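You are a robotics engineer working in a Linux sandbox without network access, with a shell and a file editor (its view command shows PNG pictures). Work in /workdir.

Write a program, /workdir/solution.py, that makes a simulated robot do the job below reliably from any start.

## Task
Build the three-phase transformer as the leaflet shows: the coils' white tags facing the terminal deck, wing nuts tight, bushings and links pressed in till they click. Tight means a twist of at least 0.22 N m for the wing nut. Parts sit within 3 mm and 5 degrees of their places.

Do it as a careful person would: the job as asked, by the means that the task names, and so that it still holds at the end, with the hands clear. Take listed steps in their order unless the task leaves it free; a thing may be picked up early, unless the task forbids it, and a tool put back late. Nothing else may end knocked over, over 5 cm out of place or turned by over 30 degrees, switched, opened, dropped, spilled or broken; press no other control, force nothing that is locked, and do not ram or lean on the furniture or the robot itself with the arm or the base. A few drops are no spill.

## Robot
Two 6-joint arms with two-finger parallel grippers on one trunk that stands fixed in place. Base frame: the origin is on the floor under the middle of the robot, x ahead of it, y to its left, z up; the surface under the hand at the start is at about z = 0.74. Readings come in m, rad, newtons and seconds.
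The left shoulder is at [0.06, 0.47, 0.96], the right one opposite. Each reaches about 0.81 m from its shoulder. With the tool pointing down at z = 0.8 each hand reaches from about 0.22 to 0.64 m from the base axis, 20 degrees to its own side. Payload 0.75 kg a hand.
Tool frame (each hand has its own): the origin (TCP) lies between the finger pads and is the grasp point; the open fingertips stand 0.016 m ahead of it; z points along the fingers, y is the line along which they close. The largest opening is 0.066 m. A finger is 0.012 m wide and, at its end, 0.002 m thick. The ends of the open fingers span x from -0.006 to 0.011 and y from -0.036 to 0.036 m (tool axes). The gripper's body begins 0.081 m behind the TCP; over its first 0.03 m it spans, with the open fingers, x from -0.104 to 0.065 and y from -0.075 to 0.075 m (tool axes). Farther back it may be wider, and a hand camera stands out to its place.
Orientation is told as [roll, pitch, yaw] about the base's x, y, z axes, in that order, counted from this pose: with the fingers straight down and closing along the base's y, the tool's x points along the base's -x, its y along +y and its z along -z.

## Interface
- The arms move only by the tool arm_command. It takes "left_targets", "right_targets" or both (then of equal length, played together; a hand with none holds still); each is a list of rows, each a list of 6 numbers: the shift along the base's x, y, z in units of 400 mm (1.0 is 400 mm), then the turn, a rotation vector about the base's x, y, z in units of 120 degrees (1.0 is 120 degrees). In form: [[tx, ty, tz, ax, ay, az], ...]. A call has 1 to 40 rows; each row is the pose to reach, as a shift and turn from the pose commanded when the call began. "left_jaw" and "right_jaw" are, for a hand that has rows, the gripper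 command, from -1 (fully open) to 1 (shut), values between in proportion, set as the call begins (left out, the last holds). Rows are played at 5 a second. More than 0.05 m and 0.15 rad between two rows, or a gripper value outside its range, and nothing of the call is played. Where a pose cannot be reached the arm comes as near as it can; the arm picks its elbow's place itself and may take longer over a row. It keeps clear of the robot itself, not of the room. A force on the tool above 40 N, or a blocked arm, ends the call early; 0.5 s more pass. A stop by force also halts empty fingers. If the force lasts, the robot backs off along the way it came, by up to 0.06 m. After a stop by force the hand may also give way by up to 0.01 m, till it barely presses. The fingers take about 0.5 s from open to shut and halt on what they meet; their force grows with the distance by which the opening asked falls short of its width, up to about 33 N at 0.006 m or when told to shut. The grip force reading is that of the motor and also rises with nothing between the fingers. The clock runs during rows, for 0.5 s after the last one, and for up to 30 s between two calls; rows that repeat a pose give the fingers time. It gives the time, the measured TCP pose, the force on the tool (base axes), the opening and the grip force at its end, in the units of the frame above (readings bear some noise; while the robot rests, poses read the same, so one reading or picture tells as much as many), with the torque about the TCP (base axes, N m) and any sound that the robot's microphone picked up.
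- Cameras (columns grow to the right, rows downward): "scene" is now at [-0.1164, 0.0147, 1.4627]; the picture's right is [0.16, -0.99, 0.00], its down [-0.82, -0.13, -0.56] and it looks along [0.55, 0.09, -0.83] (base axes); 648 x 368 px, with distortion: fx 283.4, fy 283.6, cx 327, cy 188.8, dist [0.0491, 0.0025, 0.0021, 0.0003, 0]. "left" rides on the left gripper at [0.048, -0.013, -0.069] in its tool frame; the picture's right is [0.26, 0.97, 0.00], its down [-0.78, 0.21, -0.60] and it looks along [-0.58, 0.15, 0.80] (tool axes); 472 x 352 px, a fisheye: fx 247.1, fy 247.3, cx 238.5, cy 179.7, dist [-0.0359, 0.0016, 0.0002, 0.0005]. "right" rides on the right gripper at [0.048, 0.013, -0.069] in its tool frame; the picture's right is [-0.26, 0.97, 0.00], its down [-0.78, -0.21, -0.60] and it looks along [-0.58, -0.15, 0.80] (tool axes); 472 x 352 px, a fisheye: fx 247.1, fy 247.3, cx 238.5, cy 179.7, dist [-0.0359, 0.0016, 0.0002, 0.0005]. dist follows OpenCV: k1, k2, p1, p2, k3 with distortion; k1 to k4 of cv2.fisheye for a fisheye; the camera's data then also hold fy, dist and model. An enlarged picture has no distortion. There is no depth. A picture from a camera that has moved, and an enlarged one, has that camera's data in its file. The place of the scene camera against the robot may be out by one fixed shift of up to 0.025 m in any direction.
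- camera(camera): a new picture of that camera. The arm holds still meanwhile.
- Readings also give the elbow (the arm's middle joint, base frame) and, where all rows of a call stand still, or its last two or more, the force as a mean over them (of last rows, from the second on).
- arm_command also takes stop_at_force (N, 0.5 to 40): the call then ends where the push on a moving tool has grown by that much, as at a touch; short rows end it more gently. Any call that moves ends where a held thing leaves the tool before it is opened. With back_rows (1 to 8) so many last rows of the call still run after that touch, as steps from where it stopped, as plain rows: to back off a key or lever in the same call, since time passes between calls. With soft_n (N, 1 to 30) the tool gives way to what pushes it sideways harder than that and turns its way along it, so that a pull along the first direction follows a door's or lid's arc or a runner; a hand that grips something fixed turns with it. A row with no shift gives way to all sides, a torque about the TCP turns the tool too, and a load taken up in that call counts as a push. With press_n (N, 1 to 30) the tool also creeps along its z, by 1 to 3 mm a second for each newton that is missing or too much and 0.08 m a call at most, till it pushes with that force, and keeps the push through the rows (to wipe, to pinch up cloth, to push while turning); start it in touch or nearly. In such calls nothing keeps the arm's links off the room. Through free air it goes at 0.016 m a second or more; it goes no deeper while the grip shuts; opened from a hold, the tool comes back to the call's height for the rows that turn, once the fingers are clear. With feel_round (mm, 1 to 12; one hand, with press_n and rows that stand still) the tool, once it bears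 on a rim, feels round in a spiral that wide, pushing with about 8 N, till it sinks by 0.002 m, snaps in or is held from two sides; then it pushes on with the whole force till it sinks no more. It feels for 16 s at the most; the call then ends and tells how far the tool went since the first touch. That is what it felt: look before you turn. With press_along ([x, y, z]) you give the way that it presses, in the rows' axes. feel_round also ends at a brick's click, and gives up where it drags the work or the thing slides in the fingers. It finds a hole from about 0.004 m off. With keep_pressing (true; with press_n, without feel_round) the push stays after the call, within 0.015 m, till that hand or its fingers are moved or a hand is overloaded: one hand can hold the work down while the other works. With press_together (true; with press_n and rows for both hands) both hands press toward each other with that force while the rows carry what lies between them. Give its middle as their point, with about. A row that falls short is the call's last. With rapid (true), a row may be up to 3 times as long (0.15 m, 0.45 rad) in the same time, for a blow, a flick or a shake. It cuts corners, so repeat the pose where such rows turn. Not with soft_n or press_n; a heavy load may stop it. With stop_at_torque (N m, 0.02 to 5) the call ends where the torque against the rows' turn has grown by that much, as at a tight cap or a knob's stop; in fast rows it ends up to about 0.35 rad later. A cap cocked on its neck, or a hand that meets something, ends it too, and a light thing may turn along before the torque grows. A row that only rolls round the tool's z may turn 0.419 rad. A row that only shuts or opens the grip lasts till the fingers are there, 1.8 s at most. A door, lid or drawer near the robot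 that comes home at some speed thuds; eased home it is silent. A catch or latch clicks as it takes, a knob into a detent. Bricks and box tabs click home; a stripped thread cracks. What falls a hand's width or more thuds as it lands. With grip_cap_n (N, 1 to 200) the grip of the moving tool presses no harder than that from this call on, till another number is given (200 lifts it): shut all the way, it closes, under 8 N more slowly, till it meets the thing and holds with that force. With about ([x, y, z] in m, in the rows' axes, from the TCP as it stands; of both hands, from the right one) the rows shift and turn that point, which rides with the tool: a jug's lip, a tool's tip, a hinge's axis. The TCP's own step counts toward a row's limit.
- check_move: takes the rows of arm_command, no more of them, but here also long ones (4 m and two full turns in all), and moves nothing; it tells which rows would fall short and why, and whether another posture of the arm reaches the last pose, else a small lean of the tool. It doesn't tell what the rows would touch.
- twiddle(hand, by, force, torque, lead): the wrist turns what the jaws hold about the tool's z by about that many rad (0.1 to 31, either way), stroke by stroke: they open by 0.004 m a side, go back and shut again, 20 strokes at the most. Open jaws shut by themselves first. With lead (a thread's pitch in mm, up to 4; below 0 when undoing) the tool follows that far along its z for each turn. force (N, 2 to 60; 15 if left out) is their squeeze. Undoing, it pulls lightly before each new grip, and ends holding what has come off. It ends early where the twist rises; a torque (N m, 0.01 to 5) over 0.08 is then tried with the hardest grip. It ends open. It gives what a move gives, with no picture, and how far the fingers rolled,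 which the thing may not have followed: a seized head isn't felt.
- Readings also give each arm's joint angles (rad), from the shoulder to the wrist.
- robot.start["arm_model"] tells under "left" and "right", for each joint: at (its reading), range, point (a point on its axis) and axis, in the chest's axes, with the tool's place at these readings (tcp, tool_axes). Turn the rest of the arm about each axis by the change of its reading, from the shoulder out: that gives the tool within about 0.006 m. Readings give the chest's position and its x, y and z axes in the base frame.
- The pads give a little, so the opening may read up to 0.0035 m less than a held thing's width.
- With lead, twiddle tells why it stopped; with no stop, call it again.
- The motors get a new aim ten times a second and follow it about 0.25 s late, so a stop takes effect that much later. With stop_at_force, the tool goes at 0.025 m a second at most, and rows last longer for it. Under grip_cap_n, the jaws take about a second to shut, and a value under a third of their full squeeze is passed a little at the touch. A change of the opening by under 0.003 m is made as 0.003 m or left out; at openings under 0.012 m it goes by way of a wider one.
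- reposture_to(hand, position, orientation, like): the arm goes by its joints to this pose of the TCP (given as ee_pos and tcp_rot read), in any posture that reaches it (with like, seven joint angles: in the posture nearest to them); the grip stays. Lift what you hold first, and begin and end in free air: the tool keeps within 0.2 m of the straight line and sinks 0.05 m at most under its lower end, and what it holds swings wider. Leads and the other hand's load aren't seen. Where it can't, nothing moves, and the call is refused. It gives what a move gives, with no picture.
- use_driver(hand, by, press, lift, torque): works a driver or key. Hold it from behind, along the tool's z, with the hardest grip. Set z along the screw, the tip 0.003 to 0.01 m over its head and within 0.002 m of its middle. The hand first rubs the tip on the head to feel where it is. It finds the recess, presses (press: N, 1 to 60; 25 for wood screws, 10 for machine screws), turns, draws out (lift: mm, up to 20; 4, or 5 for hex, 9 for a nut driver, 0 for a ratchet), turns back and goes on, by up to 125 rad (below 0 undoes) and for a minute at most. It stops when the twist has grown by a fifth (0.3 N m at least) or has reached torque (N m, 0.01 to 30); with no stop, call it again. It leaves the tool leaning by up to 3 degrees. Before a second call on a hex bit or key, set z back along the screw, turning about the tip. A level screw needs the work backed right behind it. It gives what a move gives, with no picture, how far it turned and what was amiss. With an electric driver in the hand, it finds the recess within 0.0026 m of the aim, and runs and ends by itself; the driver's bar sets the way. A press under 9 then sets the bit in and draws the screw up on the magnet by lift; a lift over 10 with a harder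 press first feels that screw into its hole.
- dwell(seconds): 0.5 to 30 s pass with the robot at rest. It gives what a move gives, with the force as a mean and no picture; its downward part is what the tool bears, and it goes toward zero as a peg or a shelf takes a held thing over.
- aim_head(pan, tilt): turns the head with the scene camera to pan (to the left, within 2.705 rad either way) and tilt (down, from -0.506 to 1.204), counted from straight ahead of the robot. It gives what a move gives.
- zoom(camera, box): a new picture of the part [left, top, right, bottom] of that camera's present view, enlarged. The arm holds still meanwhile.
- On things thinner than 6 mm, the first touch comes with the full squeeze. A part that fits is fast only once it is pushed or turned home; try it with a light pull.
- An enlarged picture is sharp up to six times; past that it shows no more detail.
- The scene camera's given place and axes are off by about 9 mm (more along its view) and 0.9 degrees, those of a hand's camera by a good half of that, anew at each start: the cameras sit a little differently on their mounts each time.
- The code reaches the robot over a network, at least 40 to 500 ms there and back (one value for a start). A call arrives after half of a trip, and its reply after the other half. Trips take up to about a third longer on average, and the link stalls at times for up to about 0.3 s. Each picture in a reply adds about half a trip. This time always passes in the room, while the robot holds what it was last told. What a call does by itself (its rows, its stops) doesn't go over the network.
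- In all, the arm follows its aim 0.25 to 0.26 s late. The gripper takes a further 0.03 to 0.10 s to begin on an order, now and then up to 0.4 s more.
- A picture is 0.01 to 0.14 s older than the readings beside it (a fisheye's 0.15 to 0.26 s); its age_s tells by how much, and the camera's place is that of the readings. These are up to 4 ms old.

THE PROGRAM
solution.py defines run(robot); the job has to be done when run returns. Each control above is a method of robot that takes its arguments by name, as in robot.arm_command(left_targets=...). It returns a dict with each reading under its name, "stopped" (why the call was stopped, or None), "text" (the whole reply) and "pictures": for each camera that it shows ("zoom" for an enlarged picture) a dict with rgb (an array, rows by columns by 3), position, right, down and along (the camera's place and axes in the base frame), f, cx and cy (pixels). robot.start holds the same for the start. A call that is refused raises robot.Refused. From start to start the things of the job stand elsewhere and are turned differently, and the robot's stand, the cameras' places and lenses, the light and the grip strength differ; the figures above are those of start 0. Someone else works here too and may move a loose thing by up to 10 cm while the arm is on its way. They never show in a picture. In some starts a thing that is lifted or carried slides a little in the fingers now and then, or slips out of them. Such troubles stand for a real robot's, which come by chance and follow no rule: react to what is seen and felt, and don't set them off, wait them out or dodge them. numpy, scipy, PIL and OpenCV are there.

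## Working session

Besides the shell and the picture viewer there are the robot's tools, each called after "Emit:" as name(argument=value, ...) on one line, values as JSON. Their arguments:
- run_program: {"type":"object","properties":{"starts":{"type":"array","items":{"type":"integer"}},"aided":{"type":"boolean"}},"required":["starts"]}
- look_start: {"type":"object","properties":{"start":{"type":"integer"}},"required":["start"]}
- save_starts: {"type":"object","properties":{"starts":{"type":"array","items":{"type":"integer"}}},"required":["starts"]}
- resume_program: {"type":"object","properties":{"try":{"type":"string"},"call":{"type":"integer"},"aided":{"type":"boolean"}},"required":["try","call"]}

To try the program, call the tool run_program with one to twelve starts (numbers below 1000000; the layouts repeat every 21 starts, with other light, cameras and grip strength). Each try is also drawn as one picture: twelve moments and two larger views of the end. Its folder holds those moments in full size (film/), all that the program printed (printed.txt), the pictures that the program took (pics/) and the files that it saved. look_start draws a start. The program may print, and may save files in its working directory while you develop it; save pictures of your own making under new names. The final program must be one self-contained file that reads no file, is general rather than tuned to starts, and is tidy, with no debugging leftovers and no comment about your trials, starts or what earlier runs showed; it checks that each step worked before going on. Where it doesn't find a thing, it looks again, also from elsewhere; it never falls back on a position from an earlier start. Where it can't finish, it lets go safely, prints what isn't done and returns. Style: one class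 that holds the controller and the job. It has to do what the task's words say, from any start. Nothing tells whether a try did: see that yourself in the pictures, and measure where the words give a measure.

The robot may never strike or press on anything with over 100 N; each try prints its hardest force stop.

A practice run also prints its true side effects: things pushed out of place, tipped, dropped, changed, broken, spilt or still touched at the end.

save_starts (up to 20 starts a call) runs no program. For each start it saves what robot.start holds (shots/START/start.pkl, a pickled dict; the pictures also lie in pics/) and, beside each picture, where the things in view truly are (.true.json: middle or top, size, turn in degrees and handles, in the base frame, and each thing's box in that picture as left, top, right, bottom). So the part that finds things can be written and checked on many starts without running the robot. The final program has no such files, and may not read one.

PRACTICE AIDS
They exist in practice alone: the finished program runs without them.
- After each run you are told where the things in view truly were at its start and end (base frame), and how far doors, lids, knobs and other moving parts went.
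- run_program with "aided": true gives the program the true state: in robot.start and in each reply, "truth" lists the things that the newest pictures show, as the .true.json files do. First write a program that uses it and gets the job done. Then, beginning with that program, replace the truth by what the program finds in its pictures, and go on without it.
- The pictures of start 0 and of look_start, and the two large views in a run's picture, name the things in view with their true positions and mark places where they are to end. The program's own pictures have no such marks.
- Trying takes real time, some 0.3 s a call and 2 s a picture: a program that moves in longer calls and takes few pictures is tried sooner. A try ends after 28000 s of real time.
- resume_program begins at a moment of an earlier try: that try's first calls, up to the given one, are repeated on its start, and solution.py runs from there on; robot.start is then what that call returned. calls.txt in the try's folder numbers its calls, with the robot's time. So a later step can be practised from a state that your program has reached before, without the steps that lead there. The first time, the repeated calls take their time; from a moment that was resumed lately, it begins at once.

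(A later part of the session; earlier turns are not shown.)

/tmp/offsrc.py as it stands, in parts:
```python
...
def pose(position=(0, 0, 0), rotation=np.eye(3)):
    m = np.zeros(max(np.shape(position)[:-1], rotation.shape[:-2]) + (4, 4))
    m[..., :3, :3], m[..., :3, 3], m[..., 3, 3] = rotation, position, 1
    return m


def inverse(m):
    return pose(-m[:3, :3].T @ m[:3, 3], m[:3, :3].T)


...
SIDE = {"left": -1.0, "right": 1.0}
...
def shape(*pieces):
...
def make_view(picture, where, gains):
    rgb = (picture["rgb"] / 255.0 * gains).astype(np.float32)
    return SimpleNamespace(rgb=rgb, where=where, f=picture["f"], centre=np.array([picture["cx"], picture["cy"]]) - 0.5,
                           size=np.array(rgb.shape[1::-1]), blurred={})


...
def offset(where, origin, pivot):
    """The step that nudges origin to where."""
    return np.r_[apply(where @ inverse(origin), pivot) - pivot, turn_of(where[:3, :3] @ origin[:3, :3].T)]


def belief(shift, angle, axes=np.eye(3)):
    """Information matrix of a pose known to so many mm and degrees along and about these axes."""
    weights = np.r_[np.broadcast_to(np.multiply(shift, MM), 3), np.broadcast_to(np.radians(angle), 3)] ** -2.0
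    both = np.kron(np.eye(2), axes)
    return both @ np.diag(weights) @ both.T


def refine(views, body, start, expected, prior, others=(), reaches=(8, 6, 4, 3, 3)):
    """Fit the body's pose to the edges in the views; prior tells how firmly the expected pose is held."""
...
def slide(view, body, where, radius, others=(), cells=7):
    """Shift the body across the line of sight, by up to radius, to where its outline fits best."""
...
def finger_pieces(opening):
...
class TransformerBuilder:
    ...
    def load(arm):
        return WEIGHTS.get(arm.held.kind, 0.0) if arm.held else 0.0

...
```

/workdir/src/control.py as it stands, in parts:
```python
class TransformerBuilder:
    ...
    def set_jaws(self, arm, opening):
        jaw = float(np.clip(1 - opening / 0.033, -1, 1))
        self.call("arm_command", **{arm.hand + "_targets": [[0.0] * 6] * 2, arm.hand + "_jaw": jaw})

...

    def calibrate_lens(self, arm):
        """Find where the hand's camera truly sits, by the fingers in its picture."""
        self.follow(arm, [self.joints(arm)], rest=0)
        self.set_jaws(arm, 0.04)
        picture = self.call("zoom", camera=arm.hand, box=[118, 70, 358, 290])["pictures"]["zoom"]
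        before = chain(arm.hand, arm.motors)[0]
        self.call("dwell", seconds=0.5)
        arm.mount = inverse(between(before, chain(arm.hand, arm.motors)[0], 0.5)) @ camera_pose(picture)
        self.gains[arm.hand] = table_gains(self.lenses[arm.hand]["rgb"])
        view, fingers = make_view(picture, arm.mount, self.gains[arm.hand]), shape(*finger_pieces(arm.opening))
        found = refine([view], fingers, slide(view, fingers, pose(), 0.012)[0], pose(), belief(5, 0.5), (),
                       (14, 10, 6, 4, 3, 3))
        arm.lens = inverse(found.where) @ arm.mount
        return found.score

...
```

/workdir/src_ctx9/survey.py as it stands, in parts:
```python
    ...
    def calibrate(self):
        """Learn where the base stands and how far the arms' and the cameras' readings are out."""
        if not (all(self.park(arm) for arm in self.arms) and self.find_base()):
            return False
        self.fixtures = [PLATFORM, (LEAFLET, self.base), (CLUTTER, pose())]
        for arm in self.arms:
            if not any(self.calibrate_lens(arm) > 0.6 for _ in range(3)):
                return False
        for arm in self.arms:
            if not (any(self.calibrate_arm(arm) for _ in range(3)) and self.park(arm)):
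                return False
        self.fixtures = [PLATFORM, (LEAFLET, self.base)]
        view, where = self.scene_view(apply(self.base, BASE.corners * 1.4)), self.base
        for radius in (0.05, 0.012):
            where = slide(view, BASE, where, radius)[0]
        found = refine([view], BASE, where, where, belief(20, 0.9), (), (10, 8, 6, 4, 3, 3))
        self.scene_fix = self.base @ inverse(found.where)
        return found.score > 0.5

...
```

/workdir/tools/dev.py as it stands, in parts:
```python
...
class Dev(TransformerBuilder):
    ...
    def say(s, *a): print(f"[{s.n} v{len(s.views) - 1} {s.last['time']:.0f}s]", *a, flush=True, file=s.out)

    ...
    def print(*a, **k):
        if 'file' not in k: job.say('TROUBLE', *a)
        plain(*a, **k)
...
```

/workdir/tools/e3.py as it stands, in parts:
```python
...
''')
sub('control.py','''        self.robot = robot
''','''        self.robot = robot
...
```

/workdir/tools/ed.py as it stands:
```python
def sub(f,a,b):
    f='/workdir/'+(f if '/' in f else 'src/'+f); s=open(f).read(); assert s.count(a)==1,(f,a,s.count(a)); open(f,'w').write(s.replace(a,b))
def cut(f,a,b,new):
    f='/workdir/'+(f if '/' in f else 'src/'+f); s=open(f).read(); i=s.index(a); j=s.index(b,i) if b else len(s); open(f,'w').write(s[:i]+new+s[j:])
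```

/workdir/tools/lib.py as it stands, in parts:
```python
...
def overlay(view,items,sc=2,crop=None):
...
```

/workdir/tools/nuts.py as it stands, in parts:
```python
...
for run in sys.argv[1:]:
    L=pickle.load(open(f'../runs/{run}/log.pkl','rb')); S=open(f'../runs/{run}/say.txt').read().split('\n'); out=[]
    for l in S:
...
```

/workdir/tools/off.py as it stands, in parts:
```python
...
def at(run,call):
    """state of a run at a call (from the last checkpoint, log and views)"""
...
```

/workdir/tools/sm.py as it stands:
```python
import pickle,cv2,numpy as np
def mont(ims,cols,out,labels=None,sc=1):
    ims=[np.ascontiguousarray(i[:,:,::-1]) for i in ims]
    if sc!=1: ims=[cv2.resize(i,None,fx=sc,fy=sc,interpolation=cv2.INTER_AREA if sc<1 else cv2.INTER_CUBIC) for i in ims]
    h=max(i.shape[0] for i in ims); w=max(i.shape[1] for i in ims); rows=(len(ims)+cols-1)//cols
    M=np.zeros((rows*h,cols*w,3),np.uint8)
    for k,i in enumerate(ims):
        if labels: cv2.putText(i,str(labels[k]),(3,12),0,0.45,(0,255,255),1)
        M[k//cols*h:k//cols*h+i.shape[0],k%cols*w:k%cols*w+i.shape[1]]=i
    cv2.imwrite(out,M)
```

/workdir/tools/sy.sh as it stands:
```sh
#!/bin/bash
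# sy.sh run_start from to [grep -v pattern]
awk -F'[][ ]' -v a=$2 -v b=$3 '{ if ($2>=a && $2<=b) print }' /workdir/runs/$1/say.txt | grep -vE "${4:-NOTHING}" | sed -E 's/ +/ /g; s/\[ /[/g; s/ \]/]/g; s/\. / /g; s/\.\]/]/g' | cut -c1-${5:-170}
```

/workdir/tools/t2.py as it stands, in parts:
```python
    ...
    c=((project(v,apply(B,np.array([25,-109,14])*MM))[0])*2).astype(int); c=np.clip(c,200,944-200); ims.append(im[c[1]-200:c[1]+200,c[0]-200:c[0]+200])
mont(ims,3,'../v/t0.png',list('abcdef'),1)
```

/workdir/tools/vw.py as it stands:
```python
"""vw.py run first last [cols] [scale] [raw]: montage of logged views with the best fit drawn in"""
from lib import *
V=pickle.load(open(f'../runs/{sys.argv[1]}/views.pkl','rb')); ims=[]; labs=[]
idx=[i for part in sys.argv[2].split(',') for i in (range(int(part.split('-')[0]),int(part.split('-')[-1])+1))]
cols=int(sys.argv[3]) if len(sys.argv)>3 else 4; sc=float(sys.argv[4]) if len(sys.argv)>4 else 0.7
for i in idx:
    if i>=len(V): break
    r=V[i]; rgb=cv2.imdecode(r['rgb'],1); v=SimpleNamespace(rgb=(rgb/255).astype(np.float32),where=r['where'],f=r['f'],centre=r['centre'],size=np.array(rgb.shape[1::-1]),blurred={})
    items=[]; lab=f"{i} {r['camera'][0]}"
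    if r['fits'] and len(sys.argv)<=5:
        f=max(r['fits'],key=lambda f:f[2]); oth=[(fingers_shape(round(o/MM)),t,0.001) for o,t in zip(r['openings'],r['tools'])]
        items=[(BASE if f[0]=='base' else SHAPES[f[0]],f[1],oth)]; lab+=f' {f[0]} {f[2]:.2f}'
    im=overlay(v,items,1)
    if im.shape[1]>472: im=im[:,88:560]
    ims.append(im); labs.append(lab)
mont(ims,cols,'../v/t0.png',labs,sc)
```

```bash
cd /workdir/tools && cat > fc.py <<'E'
"""finger calibration on the pictures of whole runs"""
from off import *
import glob,json
from lib import overlay
ims=[];labs=[]
for run in sys.argv[1:]:
    s=at(run,100); L=pickle.load(open(f'../runs/{run}/log.pkl','rb'))
    Z_=[f for f in sorted(glob.glob(f'../runs/{run}/pics/*zoom.json'))][1:3]
    for arm,f in zip(s.arms,Z_):
        p=json.load(open(f)); p['rgb']=cv2.imread(f[:-4]+'png')[...,::-1]; view=make_view(p,arm.mount,s.gains[arm.hand])
        w=[e for e in L[:16] if e['name']=='dwell'][list(SIDE).index(arm.hand)]['reply'][arm.hand+'_width']; fingers=shape(*finger_pieces(w)); out=[]
        for d in (-0.012,-0.008,-0.004,0,0.004,0.008,0.012):
            r=refine([view],fingers,slide(view,fingers,pose(d*arm.mount[:3,2]),0.014)[0],pose(),belief(5,0.5),(),(14,10,6,4,3,3)); lens=inverse(r.where)@arm.mount
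            out.append((r.score,(offset(lens,arm.mount,arm.mount[:3,3])[:3]*1000).round(1),r.where))
        print(run,arm.hand,w,' '.join(f'{a:.2f}{b}' for a,b,_ in out).replace('  ',' '))
        if run==sys.argv[1] and arm.hand=='right':
            for k in (3,int(np.argmax([o[0] for o in out]))): ims.append(overlay(view,[(fingers,out[k][2])],2)[300:900]); labs.append(str(k))
mont(ims,2,'../v/t0.png',labs,0.85)
E
python fc.py 026_start3 026_start0 026_start1 026_start8 025_start2 025_start4 | cut -c1-230
```

```text
026_start3 left 0.0402 0.64[-8.2 -3. 10. ] 0.71[-3.9 -0.  0.8] 0.72[-3.8 0.  0.8] 0.88[-2.2 -2.6 -5.5] 0.88[-2.2 -2.6 -5.5] 0.88[-2.2 -2.6 -5.5] 0.72[-3.8 0.  0.8]
026_start3 right 0.0402 0.93[-6.1 -4.4 5.6] 0.93[-6.1 -4.4 5.6] 0.93[-6.1 -4.4 5.6] 0.63[-3.5 -5.9 -1.6] 0.64[-3.5 -5.9 -1.5] 0.63[-2.9 -6.1 -3.1] 0.65[-3.5 -5.9 -1.5]
026_start0 left 0.04 0.65[-4.2 3.5 8. ] 0.73[-2.1 8.7 3.6] 0.99[ 0.6 5.9 -5.9] 0.98[ 0.6 5.9 -5.9] 0.99[ 0.6 5.9 -5.9] 0.99[ 0.6 5.9 -5.9] 0.99[ 0.6 5.9 -5.9]
026_start0 right 0.04 0.68[-1.8 -1.8 6.6] 0.96[ 0.2 0.6 -0.4] 0.96[ 0.2 0.6 -0.4] 0.96[ 0.2 0.6 -0.4] 0.96[ 0.2 0.6 -0.4] 0.73[ 2.5 -0. -6.5] 0.73[ 2.5 -0. -6.5]
026_start1 left 0.04 0.90[-7.8 1.6 7.5] 0.90[-7.8 1.6 7.5] 0.90[-7.8 1.6 7.5] 0.90[-7.8 1.6 7.5] 0.90[-7.8 1.6 7.5] 0.90[-7.8 1.6 7.5] 0.90[-7.8 1.6 7.5]
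026_start1 right 0.04 0.92[ 4.4 -2.8 -2.8] 0.92[ 4.4 -2.8 -2.8] 0.92[ 4.4 -2.8 -2.8] 0.92[ 4.4 -2.8 -2.8] 0.92[ 4.4 -2.8 -2.8] 0.92[ 4.4 -2.8 -2.8] 0.92[ 4.4 -2.8 -2.8]
026_start8 left 0.04 0.95[-3.2 0.9 -1.5] 0.95[-3.2 0.9 -1.5] 0.95[-3.2 0.9 -1.5] 0.95[-3.2 0.9 -1.5] 0.95[-3.2 0.9 -1.5] 0.95[-3.2 0.9 -1.5] 0.95[-3.2 0.9 -1.5]
026_start8 right 0.04 0.66[ 0.2 -1.3 -2.1] 0.95[ 1.8 -1.9 -6.8] 0.95[ 1.8 -1.9 -6.8] 0.95[ 1.8 -1.9 -6.8] 0.95[ 1.8 -1.9 -6.8] 0.95[ 1.8 -1.9 -6.8] 0.95[ 1.8 -1.9 -6.8]
025_start2 left 0.0399 0.99[ -1.4 -10.2 -0.6] 0.99[ -1.4 -10.2 -0.6] 0.99[ -1.4 -10.2 -0.6] 0.99[ -1.4 -10.2 -0.6] 0.99[ -1.4 -10.2 -0.6] 0.99[ -1.4 -10.2 -0.6] 0.99[ -1.4 -10.2 -0.6]
025_start2 right 0.0399 0.96[ 0.3 -7.6 4. ] 0.96[ 0.3 -7.6 4. ] 0.96[ 0.3 -7.6 4. ] 0.96[ 0.3 -7.6 4. ] 0.95[ 0.3 -7.6 4. ] 0.87[ 0.2 -7.6 4. ] 0.87[ 0.2 -7.6 4. ]
025_start4 left 0.04 0.63[-4.8 -1.6 10.2] 0.93[ 1.2 -1.1 -3.8] 0.93[ 1.2 -1.1 -3.8] 0.93[ 1.2 -1.1 -3.8] 0.93[ 1.2 -1.1 -3.8] 0.93[ 1.2 -1.1 -3.8] 0.93[ 1.2 -1.1 -3.8]
025_start4 right 0.04 0.88[-5.1 -0.9 -1.7] 0.88[-5.1 -0.9 -1.7] 0.88[-5.1 -0.9 -1.7] 0.88[-5.1 -0.9 -1.7] 0.88[-5.1 -0.9 -1.7] 0.51[ 1.6 -1.5 -18.9] 0.51[ 1.6 -1.5 -18.9]
```

View /workdir/v/t0.png

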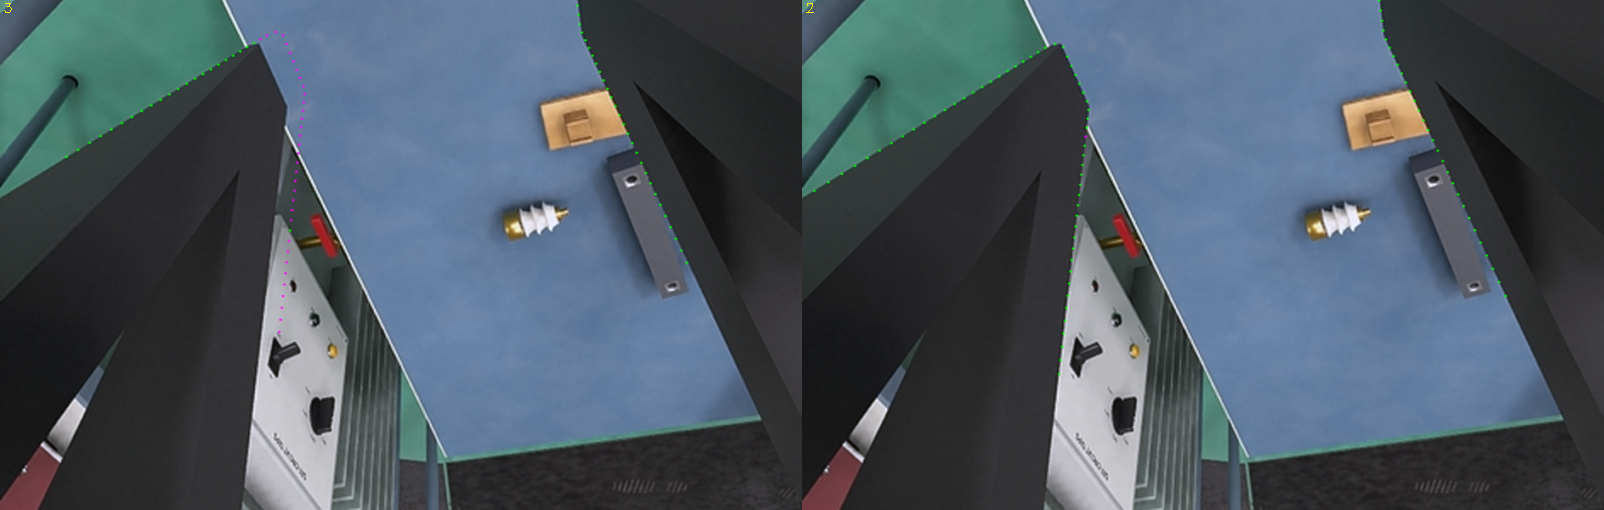

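```bash
cd /workdir/tools && cat > e_.py <<'E'
from ed import *
sub('control.py','def calibrate_lens(self, arm):','def calibrate_lens(self, arm, opening):')
sub('control.py','''        self.set_jaws(arm, 0.04)
        picture''','''        self.set_jaws(arm, opening)
        picture''')
cut('control.py','''        found = refine([view], fingers, slide(''','''        arm.lens =''','''        starts = [slide(view, fingers, pose(depth * arm.mount[:3, 2]), 0.014)[0] for depth in np.arange(-4, 5) * 0.004]
        found = max((refine([view], fingers, start, pose(), belief(5, 0.5), (), (14, 10, 6, 4, 3, 3)) for start in starts),
                    key=lambda fit: fit.score)
''')
sub('survey.py','''            if not any(self.calibrate_lens(arm) > 0.6 for _ in range(3)):''','''            if not any(self.calibrate_lens(arm, opening) > least for opening, least in ((0.04, 0.8), (0.026, 0.8), (0.04, 0.6))):''')
E
python e_.py; python vw.py 026_start0 27,28,122,131 4 0.8; ./sy.sh 026_start0 352 391 "glide" 150
```

```text
[352 v110 702s] INSPECT green True 0.75 [0.2 0.5 -1.2] [0.1 0.4 -2.3] [('TRUE', [568, -80, 813], -92.0, 0)]
[352 v110 702s] MOVE yellow left seat d30 L0 5.9 [600 119 769] h-73t75 h-0t75 [566 -17 815] w58 a0 M11.6/12.2
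[355 v111 712s] part yellow 0.70/217 [-2.5 -0.2 -0.2] [1.5 -0.2 -2.7]
[357 v112 715s] part yellow 0.71/246 [-0.5 -0.2 0.2] [0 -0.1 -0.1]
[359 v112 718s] shut w 57.3 g 32.8 T [-0.02 -0.01 0.03]
[361 v113 720s] load True 0.71 4 [1 0.1 -1.2] [-0.1 -0.4 -0.1]
[362 v113 723s] robot: arm_command ['stopped in row 4 (left hand): the held thing left the tool; the commanded pose is now the measured one'] stopped 
[362 v113 723s] TROUBLE yellow: the part slipped out of the fingers
[373 v121 734s] SURVEY missing ['red']
[373 v121 734s] MOVE yellow left rough 0.4 [515 96 771] h-34t11F h-64t11F [341 2 799] w59 a0 M11.5/12.2
[376 v122 755s] part yellow 0.34/206 [-0.9 -1 -0.5] [-1.2 -6 0.6]
[376 v122 755s] TROUBLE yellow: the part is not where it was seen
[387 v130 766s] SURVEY missing ['red']
[387 v130 766s] MOVE yellow left rough 0.4 [515 96 771] h-70t13 h-55t13 [340 2 799] w59 a0 M11.5/12.2
[390 v131 786s] part yellow 0.37/209 [-2.2 -0.6 -0] [-5.5 -1.6 0.1]
[390 v131 786s] TROUBLE yellow: the part is not where it was seen
```

View /workdir/v/t0.png

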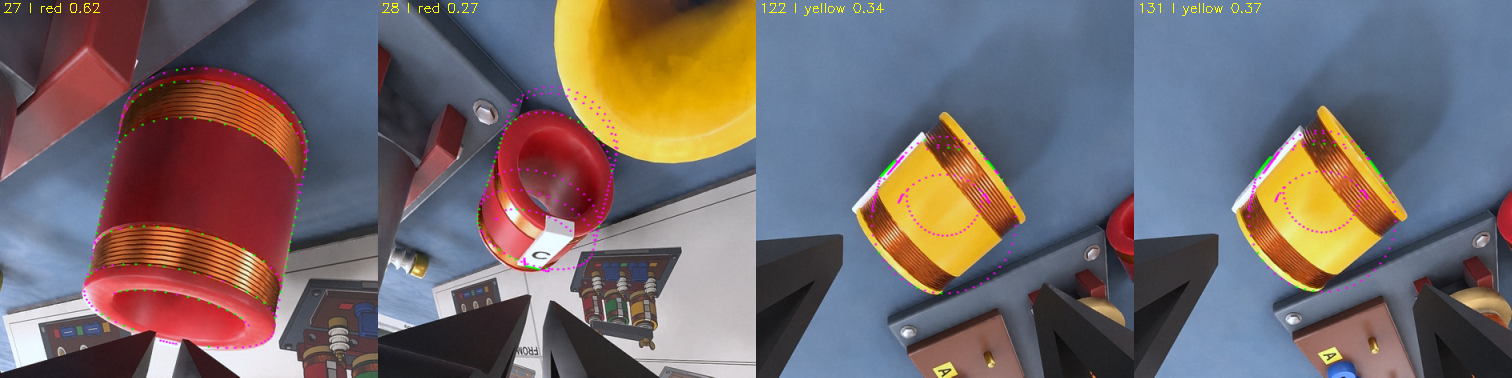

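```bash
cd /workdir/tools && grep "MOVE red" ../runs/026_start0/say.txt | cut -c1-140; ./sy.sh 026_start8 61 175 "glide" 110 | sed -E 's/ v[0-9]+ [0-9]+s//; s/push [0-9.]+ //; s/ w [0-9.]+$//' | awk '/MOVE/{printf "\n"} {printf "%s ", $0}' | cut -c1-900
```

```text
[58 v25 116s] MOVE red left slide 5.8 [641. -18. 766.] h-54t50 [ 0. 80.  0.] w6 gain 0.08
[453 v167 917s] MOVE red left rough 3.8 [634.  16. 769.] h-60t52 h30t52 [386.  10. 768.] w50 a0 M12.9/12.2
[472 v177 961s] MOVE red left rough 3.9 [639.  16. 770.] h-55t58 h-160t58 [272.  36. 770.] w59 a0 M12.8/12.2
[498 v190 1020s] MOVE red right seat d0 L0 2.5 [326.  39. 768.] h70t25 h45t25 [ 566. -153.  785.] w58 a0 M10.7/12.2
[61] SEARCH 1 missing [] 
[61] MOVE link right slide 4.1 [630 -53 745] h69t55 [-0 -150 0] w9 gain 0.15 [64] part link 0.73/109 [-2.2 0.2 0.2] [0.2 -0.9 0.8] [66] part link 0.49/102 [-0 0.2 0.3] [-0.2 -0.9 0.6] [69] [-0.7 1.8 1.3] [3 -4 30] F [-0 -1 8] [70] [-3.9 -12.1 -11.5] [-9 8 31] F [1 0 6] [75] part link 0.80/120 [1.5 15.3 0.7] [0.1 0.8 -0.7] 
[75] MOVE link right slide 4.6 [628 -50 746] h65t57 [-0 -150 0] w5 gain 0.15 [78] part link 0.71/112 [1.6 1.3 -0.8] [0.4 0.3 0.6] [80] part link 0.55/107 [-1.2 -2 0.9] [-0.3 1.3 -0.2] [83] [2.1 0.4 0.1] [3 -6 8] F [-0 -0 9] [84] [2.2 -10.9 -0.1] [3 -12 4] F [4 1 9] [85] [-4.1 -23.4 -13.1] [-15 0 11] F [6 4 3] [90] part link 0.79/114 [3.3 24.8 0.1] [0.4 0.1 -0] 
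[90] MOVE link right slide 4.4 [629 -49 747] h57t40 [-0 -150 0] w6 gain 0.15 [93] part link 0.84/120 [2.1 -0.2 -1.4] [-0.3 -1.4 -0] [95] part link 0.74/112 [-1.8 0.4 0.6] [-0.1 0 0.2] [98] [1.3 0.3 -0.8] [4 0 4] F [7 5 11] [99] [-4.6 -5.4 -0.8] [3 6 12] F [8 6 11] [100] [-6.8 -14.3 -1.8] [4 17 20] F [1 2 13] [101] [-7 -30.7 -13.9] [-8 31 32] F [8 6 6] [106] part link 0.91/109 [5.7 25.1 -0.8] [0.1 -0.2 -7.5] 
[106] MOVE link right slide 3.6 [628 -54 745] h71t57 [-0 -140 0] w6 gain 0.18 [109] part link 0.76/102 [-0.4 -0.6 1.5] [0.5 0.9 -0.7] [111] part link 0.59/100 [0.1 -0.4 -0] [-0.6 0.4 0.3] [114] [0.2 0.2 1.5] [3 -9 -5] F [2 0 9] [115] [-1.7 -13.3 -9.4] [-8 1 -11] F [6 3 4] [120] part link 0.77/117 [2.4 16.6 0.6] [0.6 -0.1 1] 
[120] MOVE link right slide 4.2 [629 -51 747] h66t50 [-0 -150 0] w9 gain 0.15 [123] part link 0.79/120 [0.6 0.6 -1.4] [-0.9 -1.4 0.5] [125] part link 0.68/119 [-0.5 -0.4 0.7] [0.5 1 0] [128] [0.5 1.6 -0.9] [8 -8 16] F [-2 -1 9] [129] [2.1 -10.9 -1.8] [16 -3 11] F [6 2 10] [130] [-4 -24.3 -14.1] [-5 6 18] F [7 4 4] [135] part link 0.81/118 [3.5 23.3 -0.6] [0.4 0.2 -1.1] 
[135] MOVE link right slide 4.1 [629 -52 746] h65t44 [-0 -150 0] w8 gain 0.15 [138] part link 0.81/120 [1.4 0 -0.2] [-1 -1 0.1] [140] part link 0.73/116 [-0.6 0.4 0.6] [0.8 0.8 0.1] [143] [1.6 0.8 0.4] [5 1 1] F [1 1 10] [144] [-2.4 -3.2 0.4] [5 1 15] F [8 7 8] [145] [-4.8 -12.3 0.1] [8 3 26] F [7 7 8] [146] [-5.1 -23.7 0.3] [10 3 37] F [2 5 10] [147] [-2.2 -39.6 0.4] [12 -2 40] F [2 6 10] [148] [1.2 -56.3 0.4] [12 -3 40] F [4 6 10] [149] [2.1 -68.1 0.5] [12 -4 39] F [4 6 10] [150] [2.5 -81.3 0.5] [12 -5 39] F [3 6 10] [151] [2.5 -92.8 0.7] [14 -6 38] F [4 6 10] [152] [1.9 -104.9 0.7] [12 -5 35] F [3 6 10] [153] [1.9 -114.2 0.8] [12 -6 38] F [3 5 9] [154] [1.4 -126.8 0.8] [13 -7 38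] F [4 5 10] [155] [1.2 -137.6 0.9] [13 -7 38] F [4 6 10] [156] [1.5 -148.4 0.8] [15 -7 39] F [4 5 10] [157] [1.2 -151.6 0.7] [11 -3 35] F [1 4 11] [162] part link 0.77/120 [3.1 3.2 -0.5] [-0.5 -1.1 -12.8] 
[162] MOVE ring left seat d15 L0 3.9 [530 270 746] h75t45 h-0t45 [567 19 789] w56 a0 M9.7/12.2 [166] part ring 0.82/87 [-0.7 2 0.6] [0.2 0.1 0] [168] part ring 0.89/83 [-1.2 0.3 -1.1] [-0.1 0.4 0] [170] shut w 54.0 g 32.9 T [-0.08 0.18 0.02] [172] load True 0.87 2 [-0.5 -0 -1.6] [0.2 0.1 -0.2] [175] load True 0.88 2 [0 0 0] [0 0 -0] 
```

```bash
cd /workdir/tools && cat > sq.sh <<'E'
#!/bin/bash
# compact one-paragraph log: sq.sh run from to [grep -v pattern]
/workdir/tools/sy.sh $1 $2 $3 "${4:-NOTHING}" 130 | sed -E 's/^\[([0-9]+) (v[0-9]+) [0-9]+s\] (MOVE|INSPECT|TROUBLE)/\n[\1 \2] \3/; s/^\[[0-9]+ (v[0-9]+) [0-9]+s\] (part|load|seat|nut)/\1 \2/; s/^\[[0-9]+ v[0-9]+ [0-9]+s\] //; s/glide True err/g/; s/robot: arm_command//; s/ w ([0-9.]+)$/ w\1/' | awk '/^\[/{printf "\n"} NF{printf "%s; ", $0}' | fold -w 1200; echo
E
chmod +x sq.sh; ./sq.sh 026_start0 1192 1219; ./sq.sh 026_start0 1282 1310;  ./sq.sh 026_start3 975 1007
```

```text
v299 load True 0.56 2 [-0 0 0] [0 0.1 -0.1]; v300 seat 0.77/204 [-1.9 -1.2 -1.5] [-0.3 -0.2 -0.1]; g [0.6 -0.6 0.6] [-3 -2 -3] F [-3 -5 0] w34.9; g [1.4 -0.4 2.7] [2 -9 -5] F [-2 -1 4] w34.9; press from 6.0; push 3 [1.5 -0.4 6] [2 -8 -5] F [1 1 5] w34.9; push 6 [1.5 -0.4 6] [3 -7 -6] F [3 3 6] w34.9; press False to 6.0; g [0.6 -0.1 1] [1 -8 -7] F [1 2 -3] w34.9; v301 load True 0.75 7 [-3.4 -0.2 0] [-1.1 -14.2 -0.1]; v302 seat 0.79/205 [-2 -1 -1.5] [-0.3 -0.2 -0]; g [-0.5 0.5 -0.2] [1 5 -0] F [4 5 -3] w34.9; g [-0.9 0.1 2] [0 1 10] F [-0 1 4] w34.9; press from 5.3; push 4 [-2.1 -0 5.2] [-4 0 11] F [-2 -3 5] w34.9; push 7 [-2 -0 5] [-8 0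 15] F [-3 -3 9] w34.9; push 10 [-2.2 -0 4.8] [-7 -3 12] F [-1 1 12] w34.9; push 13 [-2.2 0 4.8] [-11 -3 16] F [-3 -1 16] w34.9; push 16 [-2.1 0.2 4.7] [-11 -3 18] F [-2 0 20] w34.9; push 19 [-2 0.3 4.5] [-13 -5 20] F [-2 1 26] w34.9; push 22 [-2.2 0.3 4.3] [-13 -4 21] F [-2 -1 28] w34.9; push 25 [-2.1 0.3 4.2] [-14 -5 21] F [-1 3 35] w34.9; push 28 [-2.5 0.1 3.8] [-19 -4 28] F [-3 0 38] w34.9; press False to 4.5; g [0.9 -0.3 -0.3] [-4 -4 6] F [2 3 -3] w52.9; 
[1219 v303] INSPECT link False 0.08 [0 0 0] [0 0 0] []; 
[1219 v303] TROUBLE link: the part does not sit right; 
v324 part link 0.39/74 [-0.4 0 -0.1] [-0.9 1.1 -2.4]; g [-0.2 -0.4 -0.1] [-1 -2 -1] F [0 0 3] w53.1; shut w 35.1 g 33.1 T [0.02 0.11 -0.02]; g [0.5 0.1 -0.3] [-0 -3 3] F [2 5 -3] w35.1; v325 load True 0.6 7 [5.1 0.4 1.9] [-1.9 21.5 -2.4]; g [-0.1 0.3 0.3] [-3 2 1] F [-2 -2 1] w35.1; v326 load True 0.64 2 [-3.7 -1.1 2.5] [0.5 -9.2 -0.2]; v327 seat 0.84/170 [-1.4 -1.7 -1.7] [-0 0.4 0]; g [1.9 -0.4 -0.3] [4 -4 -1] F [2 3 -3] w35.1; g [-0.6 -1.1 -0.8] [-4 4 -5] F [3 3 -3] w35.1; g [-0.2 0.5 0.5] [1 -3 1] F [2 3 -3] w35.1; g [-0.3 1.2 1.1] [3 -5 7] F [-1 1 3] w35.1; press from 4.4; push 4 [-0.3 1.3 4.2] [1 -4 13] F [-1 0 6] w35.1; push 7 [-0.3 1.3 4.1] [-0 -3 16] F [3 3 7] w35.1; push 10 [-0.4 1.3 4.1] [-0 -3 16] F [3 4 9] w35.1; push 13 [-0.5 1.2 4] [-1 -4 19] F [5 6 13] w35.1; push 16 [-0.9 1 3.9] [-4 -5 29] F [6 7 16] w35.1; push 19 [-1 1.2 3.5] [-1 -5 29] F [7 8 19] w35.1; push 22 [-1.1 1.3 3.4] [-3 -5 31] F [8 10 21] w35.0; push 25 [-1.6 1.6 2.6] [-1 -10 33] F [8 12 25] w34.9; push 28 [-2.5 2.1 2.1] [-6 -9 44] F [9 11 27] w34.9; press False to 2.5; g [-0.9 2.2 0.1] [1 1 5] F [3 3 -3] w52.9; 
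[1310 v328] INSPECT link False 0.23 [0 0 0] [0 0 0] [('TRUE', [492, -116, 775], 98.0, 113)]; 
[1310 v328] TROUBLE link: the part does not sit right; 
v316 part link 0.80/110 [0.4 2.7 0.9] [0.5 -0.5 0.5]; g [-2.1 -2.8 -0.5] [1 5 2] F [-3 -2 1] w51.1; v317 part link 0.84/110 [0.1 0 0.2] [0.4 -0.6 -0.3]; g [0.9 0.4 -0.6] [9 -0 -21] F [-2 -2 1] w51.1; shut w 34.7 g 32.8 T [-0.03 0.07 -0.04]; g [0.1 0.3 0.1] [-1 -1 3] F [1 0 -3] w34.7; v318 load True 0.69 2 [1.9 -0.9 0.5] [-0.1 2.3 1]; g [-1 0.5 -1] [-2 2 3] F [-3 -2 2] w34.7; v319 load True 0.62 2 [0 0 -0.1] [-0.7 0.9 -0.5]; v320 seat 0.34/93 [-2.2 1.5 -3.3] [0 -0.1 -0.1]; g [0.4 -2.1 0.8] [-2 4 -5] F [-2 -2 2] w34.7; g [0.8 -1.3 -0.2] [1 -4 -1] F [-2 -2 2] w34.7; g [1.3 -1.7 1] [-1 -0 -6] F [-0 -0 -4] w34.7; g [1.1 -0.7 0.5] [2 1 -0] F [-2 -2 2] w34.7; press from 3.8; push 4 [1.2 -0.7 3.7] [0 0 -0] F [-6 -4 9] w34.7; push 7 [1.4 -0.6 3.8] [-1 5 -0] F [-6 -5 12] w34.7; push 10 [1.7 -0.5 3.8] [-0 12 -3] F [-8 -6 18] w34.7; push 13 [2.1 -0.4 3.9] [0 14 -3] F [-10 -9 22] w34.7; push 16 [2.9 -0.1 3.4] [6 18 -0] F [-8 -7 26] w34.7; push 19 [3.6 -0.3 2.7] [7 27 -2] F [-9 -9 30] w34.7; push 22 [3.9 -0.4 0.4] [9 38 -0] F [-10 -10 34] w34.7;  ['stopped in row 3 (right hand): the force on the tool passed its limit at 40 N (the readings; push 25 [3.3 0.5 -2] [11 47 1] F [0 1 -1] w34.7; press F
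alse to -1.4; g [1.2 -0.9 -1.3] [2 2 -1] F [2 3 -4] w51.9; 
[1007 v321] INSPECT link False 0.13 [0 0 0] [0 0 0] []; 
[1007 v321] TROUBLE link: the part does not sit right; 
```

```bash
cd /workdir/tools && cat > ins.py <<'E'
"""ins.py kind runs: insertion attempts"""
import sys,glob,re
kind=sys.argv[1]
for run in sorted(sum((glob.glob(f'../runs/{r}*') for r in sys.argv[2:]),[])):
    cur=None
    try: S=open(run+'/say.txt').read().split('\n')
    except: continue
    for l in S:
        x=l.split('] ',1)[-1].strip(); num=lambda t:[float(a) for a in re.findall(r'-?\d+\.?\d*',t)]
        if x.startswith('MOVE') or x.startswith('INSPECT') or x.startswith('TROUBLE'):
            if cur: print(cur,x[:7]+(' ok' if ' True' in x else ' BAD') if x.startswith('INSP') else x[:50])
            cur=None
            if x.startswith('MOVE '+kind) and ' seat ' in x: cur=run[8:].replace('_start','/')+' '+l.split()[0][1:]+' '+x.split()[2][0]+' '+re.findall(r'h-?\d+t\d+F?',x)[1]
        elif cur:
            if x.startswith('load'): n=num(x); cur+=f' L{n[0]:.2f}({n[6]:.0f})' if 'True' in x else ' L!'
            elif x.startswith('seat'): cur+=f' {l.split()[1]} S{num(x)[0]:.2f}'
            elif x.startswith('glide'): g=num(x)
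            elif x.startswith('press from'): cur+=f' [{g[0]},{g[1]}] {num(x)[0]}'
            elif x.startswith('push'): p=num(x)
            elif 'snap' in x: cur+=' SNAP'
            elif 'pop' in x: cur+=' POP'
            elif x.startswith('press'): cur+=f'>{p[0]:.0f}N>{num(x)[0]}'
E
python ins.py link 025 026 | cut -c1-230; python ins.py bushing 025 026 | cut -c1-200
```

```text
025/0 872 r h-0t45F L0.53(1) L0.59(3) v252 S0.83 [1.8,-0.1] 5.0 SNAP>19N>-0.9 INSPECT ok
025/0 900 r h-0t75 L0.77(1) L0.52(2) v258 S0.40 [1.8,-0.1] 5.8>3N>4.8 [1.8,-0.1] 4.8 SNAP>16N>-0.2 INSPECT ok
025/2 1030 l h-0t45F L0.72(0) L0.70(-1) v269 S0.91 [-0.3,0.2] 4.1 SNAP>16N>-3.2 INSPECT ok
025/2 1076 l h-0t55F L0.77(0) L0.76(0) v280 S0.84 [0.1,0.9] 5.2 SNAP>19N>-2.2 INSPECT ok
025/4 1431 r h-0t45F L0.59(23) L0.78(-21) v347 S0.76 [0.3,-1.6] -0.5 SNAP>16N>-2.8 INSPECT ok
025/4 1474 r h-0t45F L0.59(2) L0.61(2) v358 S0.95 [1.6,-2.0] 3.8 SNAP>19N>-1.5 INSPECT ok
025/8 832 l h-0t45F L0.89(2) L0.70(0) v236 S0.93 [-0.7,0.3] 3.3 SNAP>16N>-3.3 INSPECT ok
026/0 1152 r h-0t35F L0.73(3) L0.60(10) v294 S0.82 [0.0,0.8] 6.5>6N>6.6 L0.58(0) v296 S0.77 [0.5,0.9] 6.2>6N>6.1 L0.59(0) v298 S0.77 [0.9,-0.6] 6.0>6N>6.0 L0.56(0) v300 S0.77 [1.4,-0.4] 6.0>6N>6.0 L0.75(-14) v302 S0.79 [-0.9,0.1] 
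026/0 1227 r h-0t75 L0.74(0) L0.50(4) v316 S0.48 [2.0,0.2] 5.7>3N>4.8 [2.0,0.2] 4.8 SNAP>25N>-2.8 INSPECT ok
026/0 1277 r h-0t45F L0.60(22) L0.64(-9) v327 S0.84 [-0.3,1.2] 4.4>28N>2.5 INSPECT BAD
026/1 1042 r h-1t75 L0.70(-0) L0.49(4) v250 S0.63 [-0.8,-0.1] 5.8>6N>5.7 L! TROUBLE link: the part does not sit right in the f
026/1 1083 r h-1t55F L0.59(-0) L0.65(2) v266 S0.88 [0.1,0.0] 4.1 SNAP>13N>-1.6 INSPECT ok
026/1 1126 r h-1t45F L0.49(1) L0.69(1) v277 S0.93 [-0.8,-0.7] 3.5 SNAP>16N>-2.7 INSPECT ok
026/3 897 r h0t45F L0.77(-0) L0.61(1) v304 S0.87 [1.0,1.7] 7.8>6N>7.7 L0.59(-0) v306 S0.87 [0.6,1.1] 7.5>6N>8.1 L0.60(-0) v308 S0.86 [1.8,-0.6] 6.3>6N>5.5 L0.58(-0) v310 S0.87 [1.3,1.9] 6.9>6N>7.2 L0.58(0) v312 S0.87 [0.8,-0.1] 7.
026/3 974 r h0t75 L0.69(2) L0.62(1) v320 S0.34 [1.1,-0.7] 3.8>25N>-1.4 INSPECT BAD
026/3 1032 r h0t45F L0.69(1) L0.66(-0) v339 S0.92 [0.7,0.0] 5.7>6N>5.1 L0.57(0) v341 S0.92 [1.6,-0.9] 5.5>6N>5.2 [1.6,-0.9] 5.2 SNAP>19N>-1.7 INSPECT ok
026/8 1193 l h-0t45F L0.88(2) L0.63(0) v258 S0.92 [-0.4,0.3] 3.5 SNAP>13N>-3.0 INSPECT ok
026/8 1238 r h-0t45F L0.63(20) L0.83(-21) v269 S0.80 [-1.5,0.1] 2.6 SNAP>13N>-3.0 INSPECT ok
025/0 764 r h-30t45F L0.56(0) L0.57(0) v229 S0.80 [0.7,0.5] 11.1>3N>6.5 [0.7,0.5] 6.5 SNAP>16N>1.1 INSPECT ok
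025/0 793 r h-0t55F L0.57(0) L0.60(0) v235 S0.92 [1.0,0.2] 9.4 SNAP>22N>1.4 INSPECT ok
025/0 839 r h-30t45F L0.51(-0) L0.56(-0) v246 S0.85 [0.8,0.3] 11.1>6N>6.6 [0.8,0.3] 6.6 SNAP>16N>1.1 INSPECT ok
025/2 899 l h45t45F L0.55(0) L0.57(0) v241 S0.78 [0.8,-1.8] 11.7>3N>8.1 [0.8,-1.8] 8.1 SNAP>22N>1.3 INSPECT ok
025/2 948 l h30t15F L0.58(-0) L0.59(0) v252 S0.80 [-0.3,-0.4] 8.3 SNAP>28N>0.0 INSPECT ok
025/2 981 r h15t55 L0.63(-0) L0.46(-0) v258 S0.63 [1.4,1.0] 10.4>3N>8.8 [1.4,1.0] 8.8 SNAP>19N>0.2 INSPECT ok
025/4 1188 r h15t35F L0.53(0) L0.50(0) v303 S0.72 [1.1,1.5] 12.8>6N>12.6 L0.51(-0) v305 S0.72 [1.1,4.2] 15.4>6N>15.6 L0.50(-1) v307 S0.74 [-1.3,3.6] 12.3>6N>13.1 L0.47(0) v309 S0.72 [-2.2,3.9] 12.5>6N
025/4 1266 r h15t55F L0.60(0) L0.58(-0) v317 S0.82 [1.5,0.7] 13.0>6N>18.2 L0.57(0) v319 S0.84 [0.8,-2.4] 11.7>6N>7.1 L0.58(-0) v321 S0.85 [0.4,-0.2] 11.2>6N>10.8 L0.57(-0) v323 S0.86 [0.5,-0.2] 12.4>6
025/4 1377 r h15t35F L0.52(0) L0.54(-0) v337 S0.77 [1.9,2.1] 13.3>6N>13.1 L0.52(-0) v339 S0.77 [0.1,1.6] 13.0>6N>13.1 L0.52(-0) v341 S0.76 [1.2,-0.0] 12.6>6N>7.7 [1.2,-0.0] 7.7 SNAP>16N>1.0 INSPECT ok
025/8 692 r h-0t65 L0.55(-0) L0.53(0) v207 S0.60 [0.5,0.4] 12.9>6N>11.6 L0.56(0) v209 S0.58 [0.6,0.9] 12.4>6N>12.0 L0.50(0) v211 S0.57 [0.4,0.5] 11.9>6N>8.6 [0.4,0.5] 8.6 SNAP>16N>1.2 INSPECT ok
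025/8 745 l h15t65 L0.56(-0) L0.46(-2) v217 S0.56 [-0.4,0.1] 13.1>6N>13.3 L0.44(0) v219 S0.67 [0.5,1.8] 7.6 SNAP>19N>2.1 INSPECT ok
025/8 785 r h-15t75 L0.54(0) L0.45(-2) v225 S0.40 [0.3,-0.7] 10.9>3N>9.0 [0.3,-0.7] 9.0 SNAP>10N>1.0 INSPECT ok
026/0 1029 r h-30t45F L0.55(0) L0.57(0) v269 S0.80 [0.8,0.1] 11.5>6N>4.8 [0.8,0.1] 4.8 SNAP>16N>1.4 INSPECT ok
026/0 1062 r h-0t55F L0.57(0) L0.58(0) v275 S0.92 [1.1,1.0] 11.0>3N>9.5 [1.1,1.0] 9.5 SNAP>19N>1.7 INSPECT ok
026/0 1112 r h-30t45F L0.53(-0) L0.57(-0) v286 S0.80 [1.1,-0.1] 11.3>6N>11.3 L0.57(0) v288 S0.81 [1.2,-0.0] 8.9 SNAP>19N>0.6 INSPECT ok
026/1 912 r h-61t55 L0.58(-0) L0.44(-1) v217 S0.59 [0.8,1.1] 13.8>6N>13.3 L0.41(5) v219 S0.60 [-2.1,0.8] 6.0 SNAP>19N>0.4 INSPECT ok
026/1 951 r h-46t35F L! TROUBLE bushing: the part does not sit right in th
026/1 981 r h-46t45F L0.42(0) L0.56(-0) v238 S0.80 [0.4,1.0] 11.2>6N>5.0 [0.4,1.0] 5.0 SNAP>22N>0.2 INSPECT ok
026/1 1015 r h74t75 L0.46(-3) L0.43(-0) v244 S0.49 [0.3,-0.8] 8.6 SNAP>10N>1.3 INSPECT ok
026/3 741 r h-30t45 L0.49(0) L0.52(0) v266 S0.64 [-0.3,-0.5] 10.2>3N>8.5 [-0.3,-0.5] 8.5 SNAP>13N>-0.4 INSPECT ok
026/3 769 r h15t35F MOVE bushing right seat d0 L0 2.6 [ 587. -545.  75
026/3 772 r h15t35F L0.50(0) L0.47(-0) v273 S0.80 [1.4,3.0] 13.7>6N>13.3 L0.44(3) v275 S0.82 [2.6,-0.3] 11.6>3N>7.6 [2.6,-0.3] 7.6>28N>-0.6 INSPECT BAD
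026/3 828 r h45t25 L0.64(0) [0.2,-0.1] 1.9 SNAP>22N>-0.3 INSPECT ok
026/3 849 r h75t55 L0.53(-0) L0.46(0) v294 S0.57 [0.7,0.1] 11.7>6N>11.7 L0.47(1) v296 S0.64 [0.1,0.0] 11.2>6N>10.4 L0.47(1) v298 S0.60 [0.5,-1.9] 8.7 SNAP>16N>-0.1 INSPECT ok
026/8 1051 r h-0t65 L0.56(-0) L0.52(0) v227 S0.62 [-0.1,1.0] 11.8>6N>11.8 L0.56(0) v229 S0.61 [-1.2,-0.3] 8.8 SNAP>13N>1.3 INSPECT ok
026/8 1087 l h15t65 L0.57(-0) L0.49(0) v235 S0.57 [0.1,-1.1] 11.1>6N>10.9 L0.44(-2) v237 S0.61 [1.2,0.6] 10.6>3N>8.0 [1.2,0.6] 8.0 SNAP>19N>1.5 INSPECT ok
026/8 1129 r h-15t75 L0.54(0) L0.50(-1) v243 S0.42 [1.0,2.2] 14.2>6N>15.6 L0.43(-3) v245 S0.43 [0.1,-0.1] 11.9>6N>11.9 L0.42(2) v247 S0.39 [-0.3,0.5] 9.6 SNAP>13N>1.2 INSPECT ok
```

```bash
cd /workdir/tools && python vw.py 026_start0 299-302,325-327,328 4 0.85
```

```text
(no output)
```

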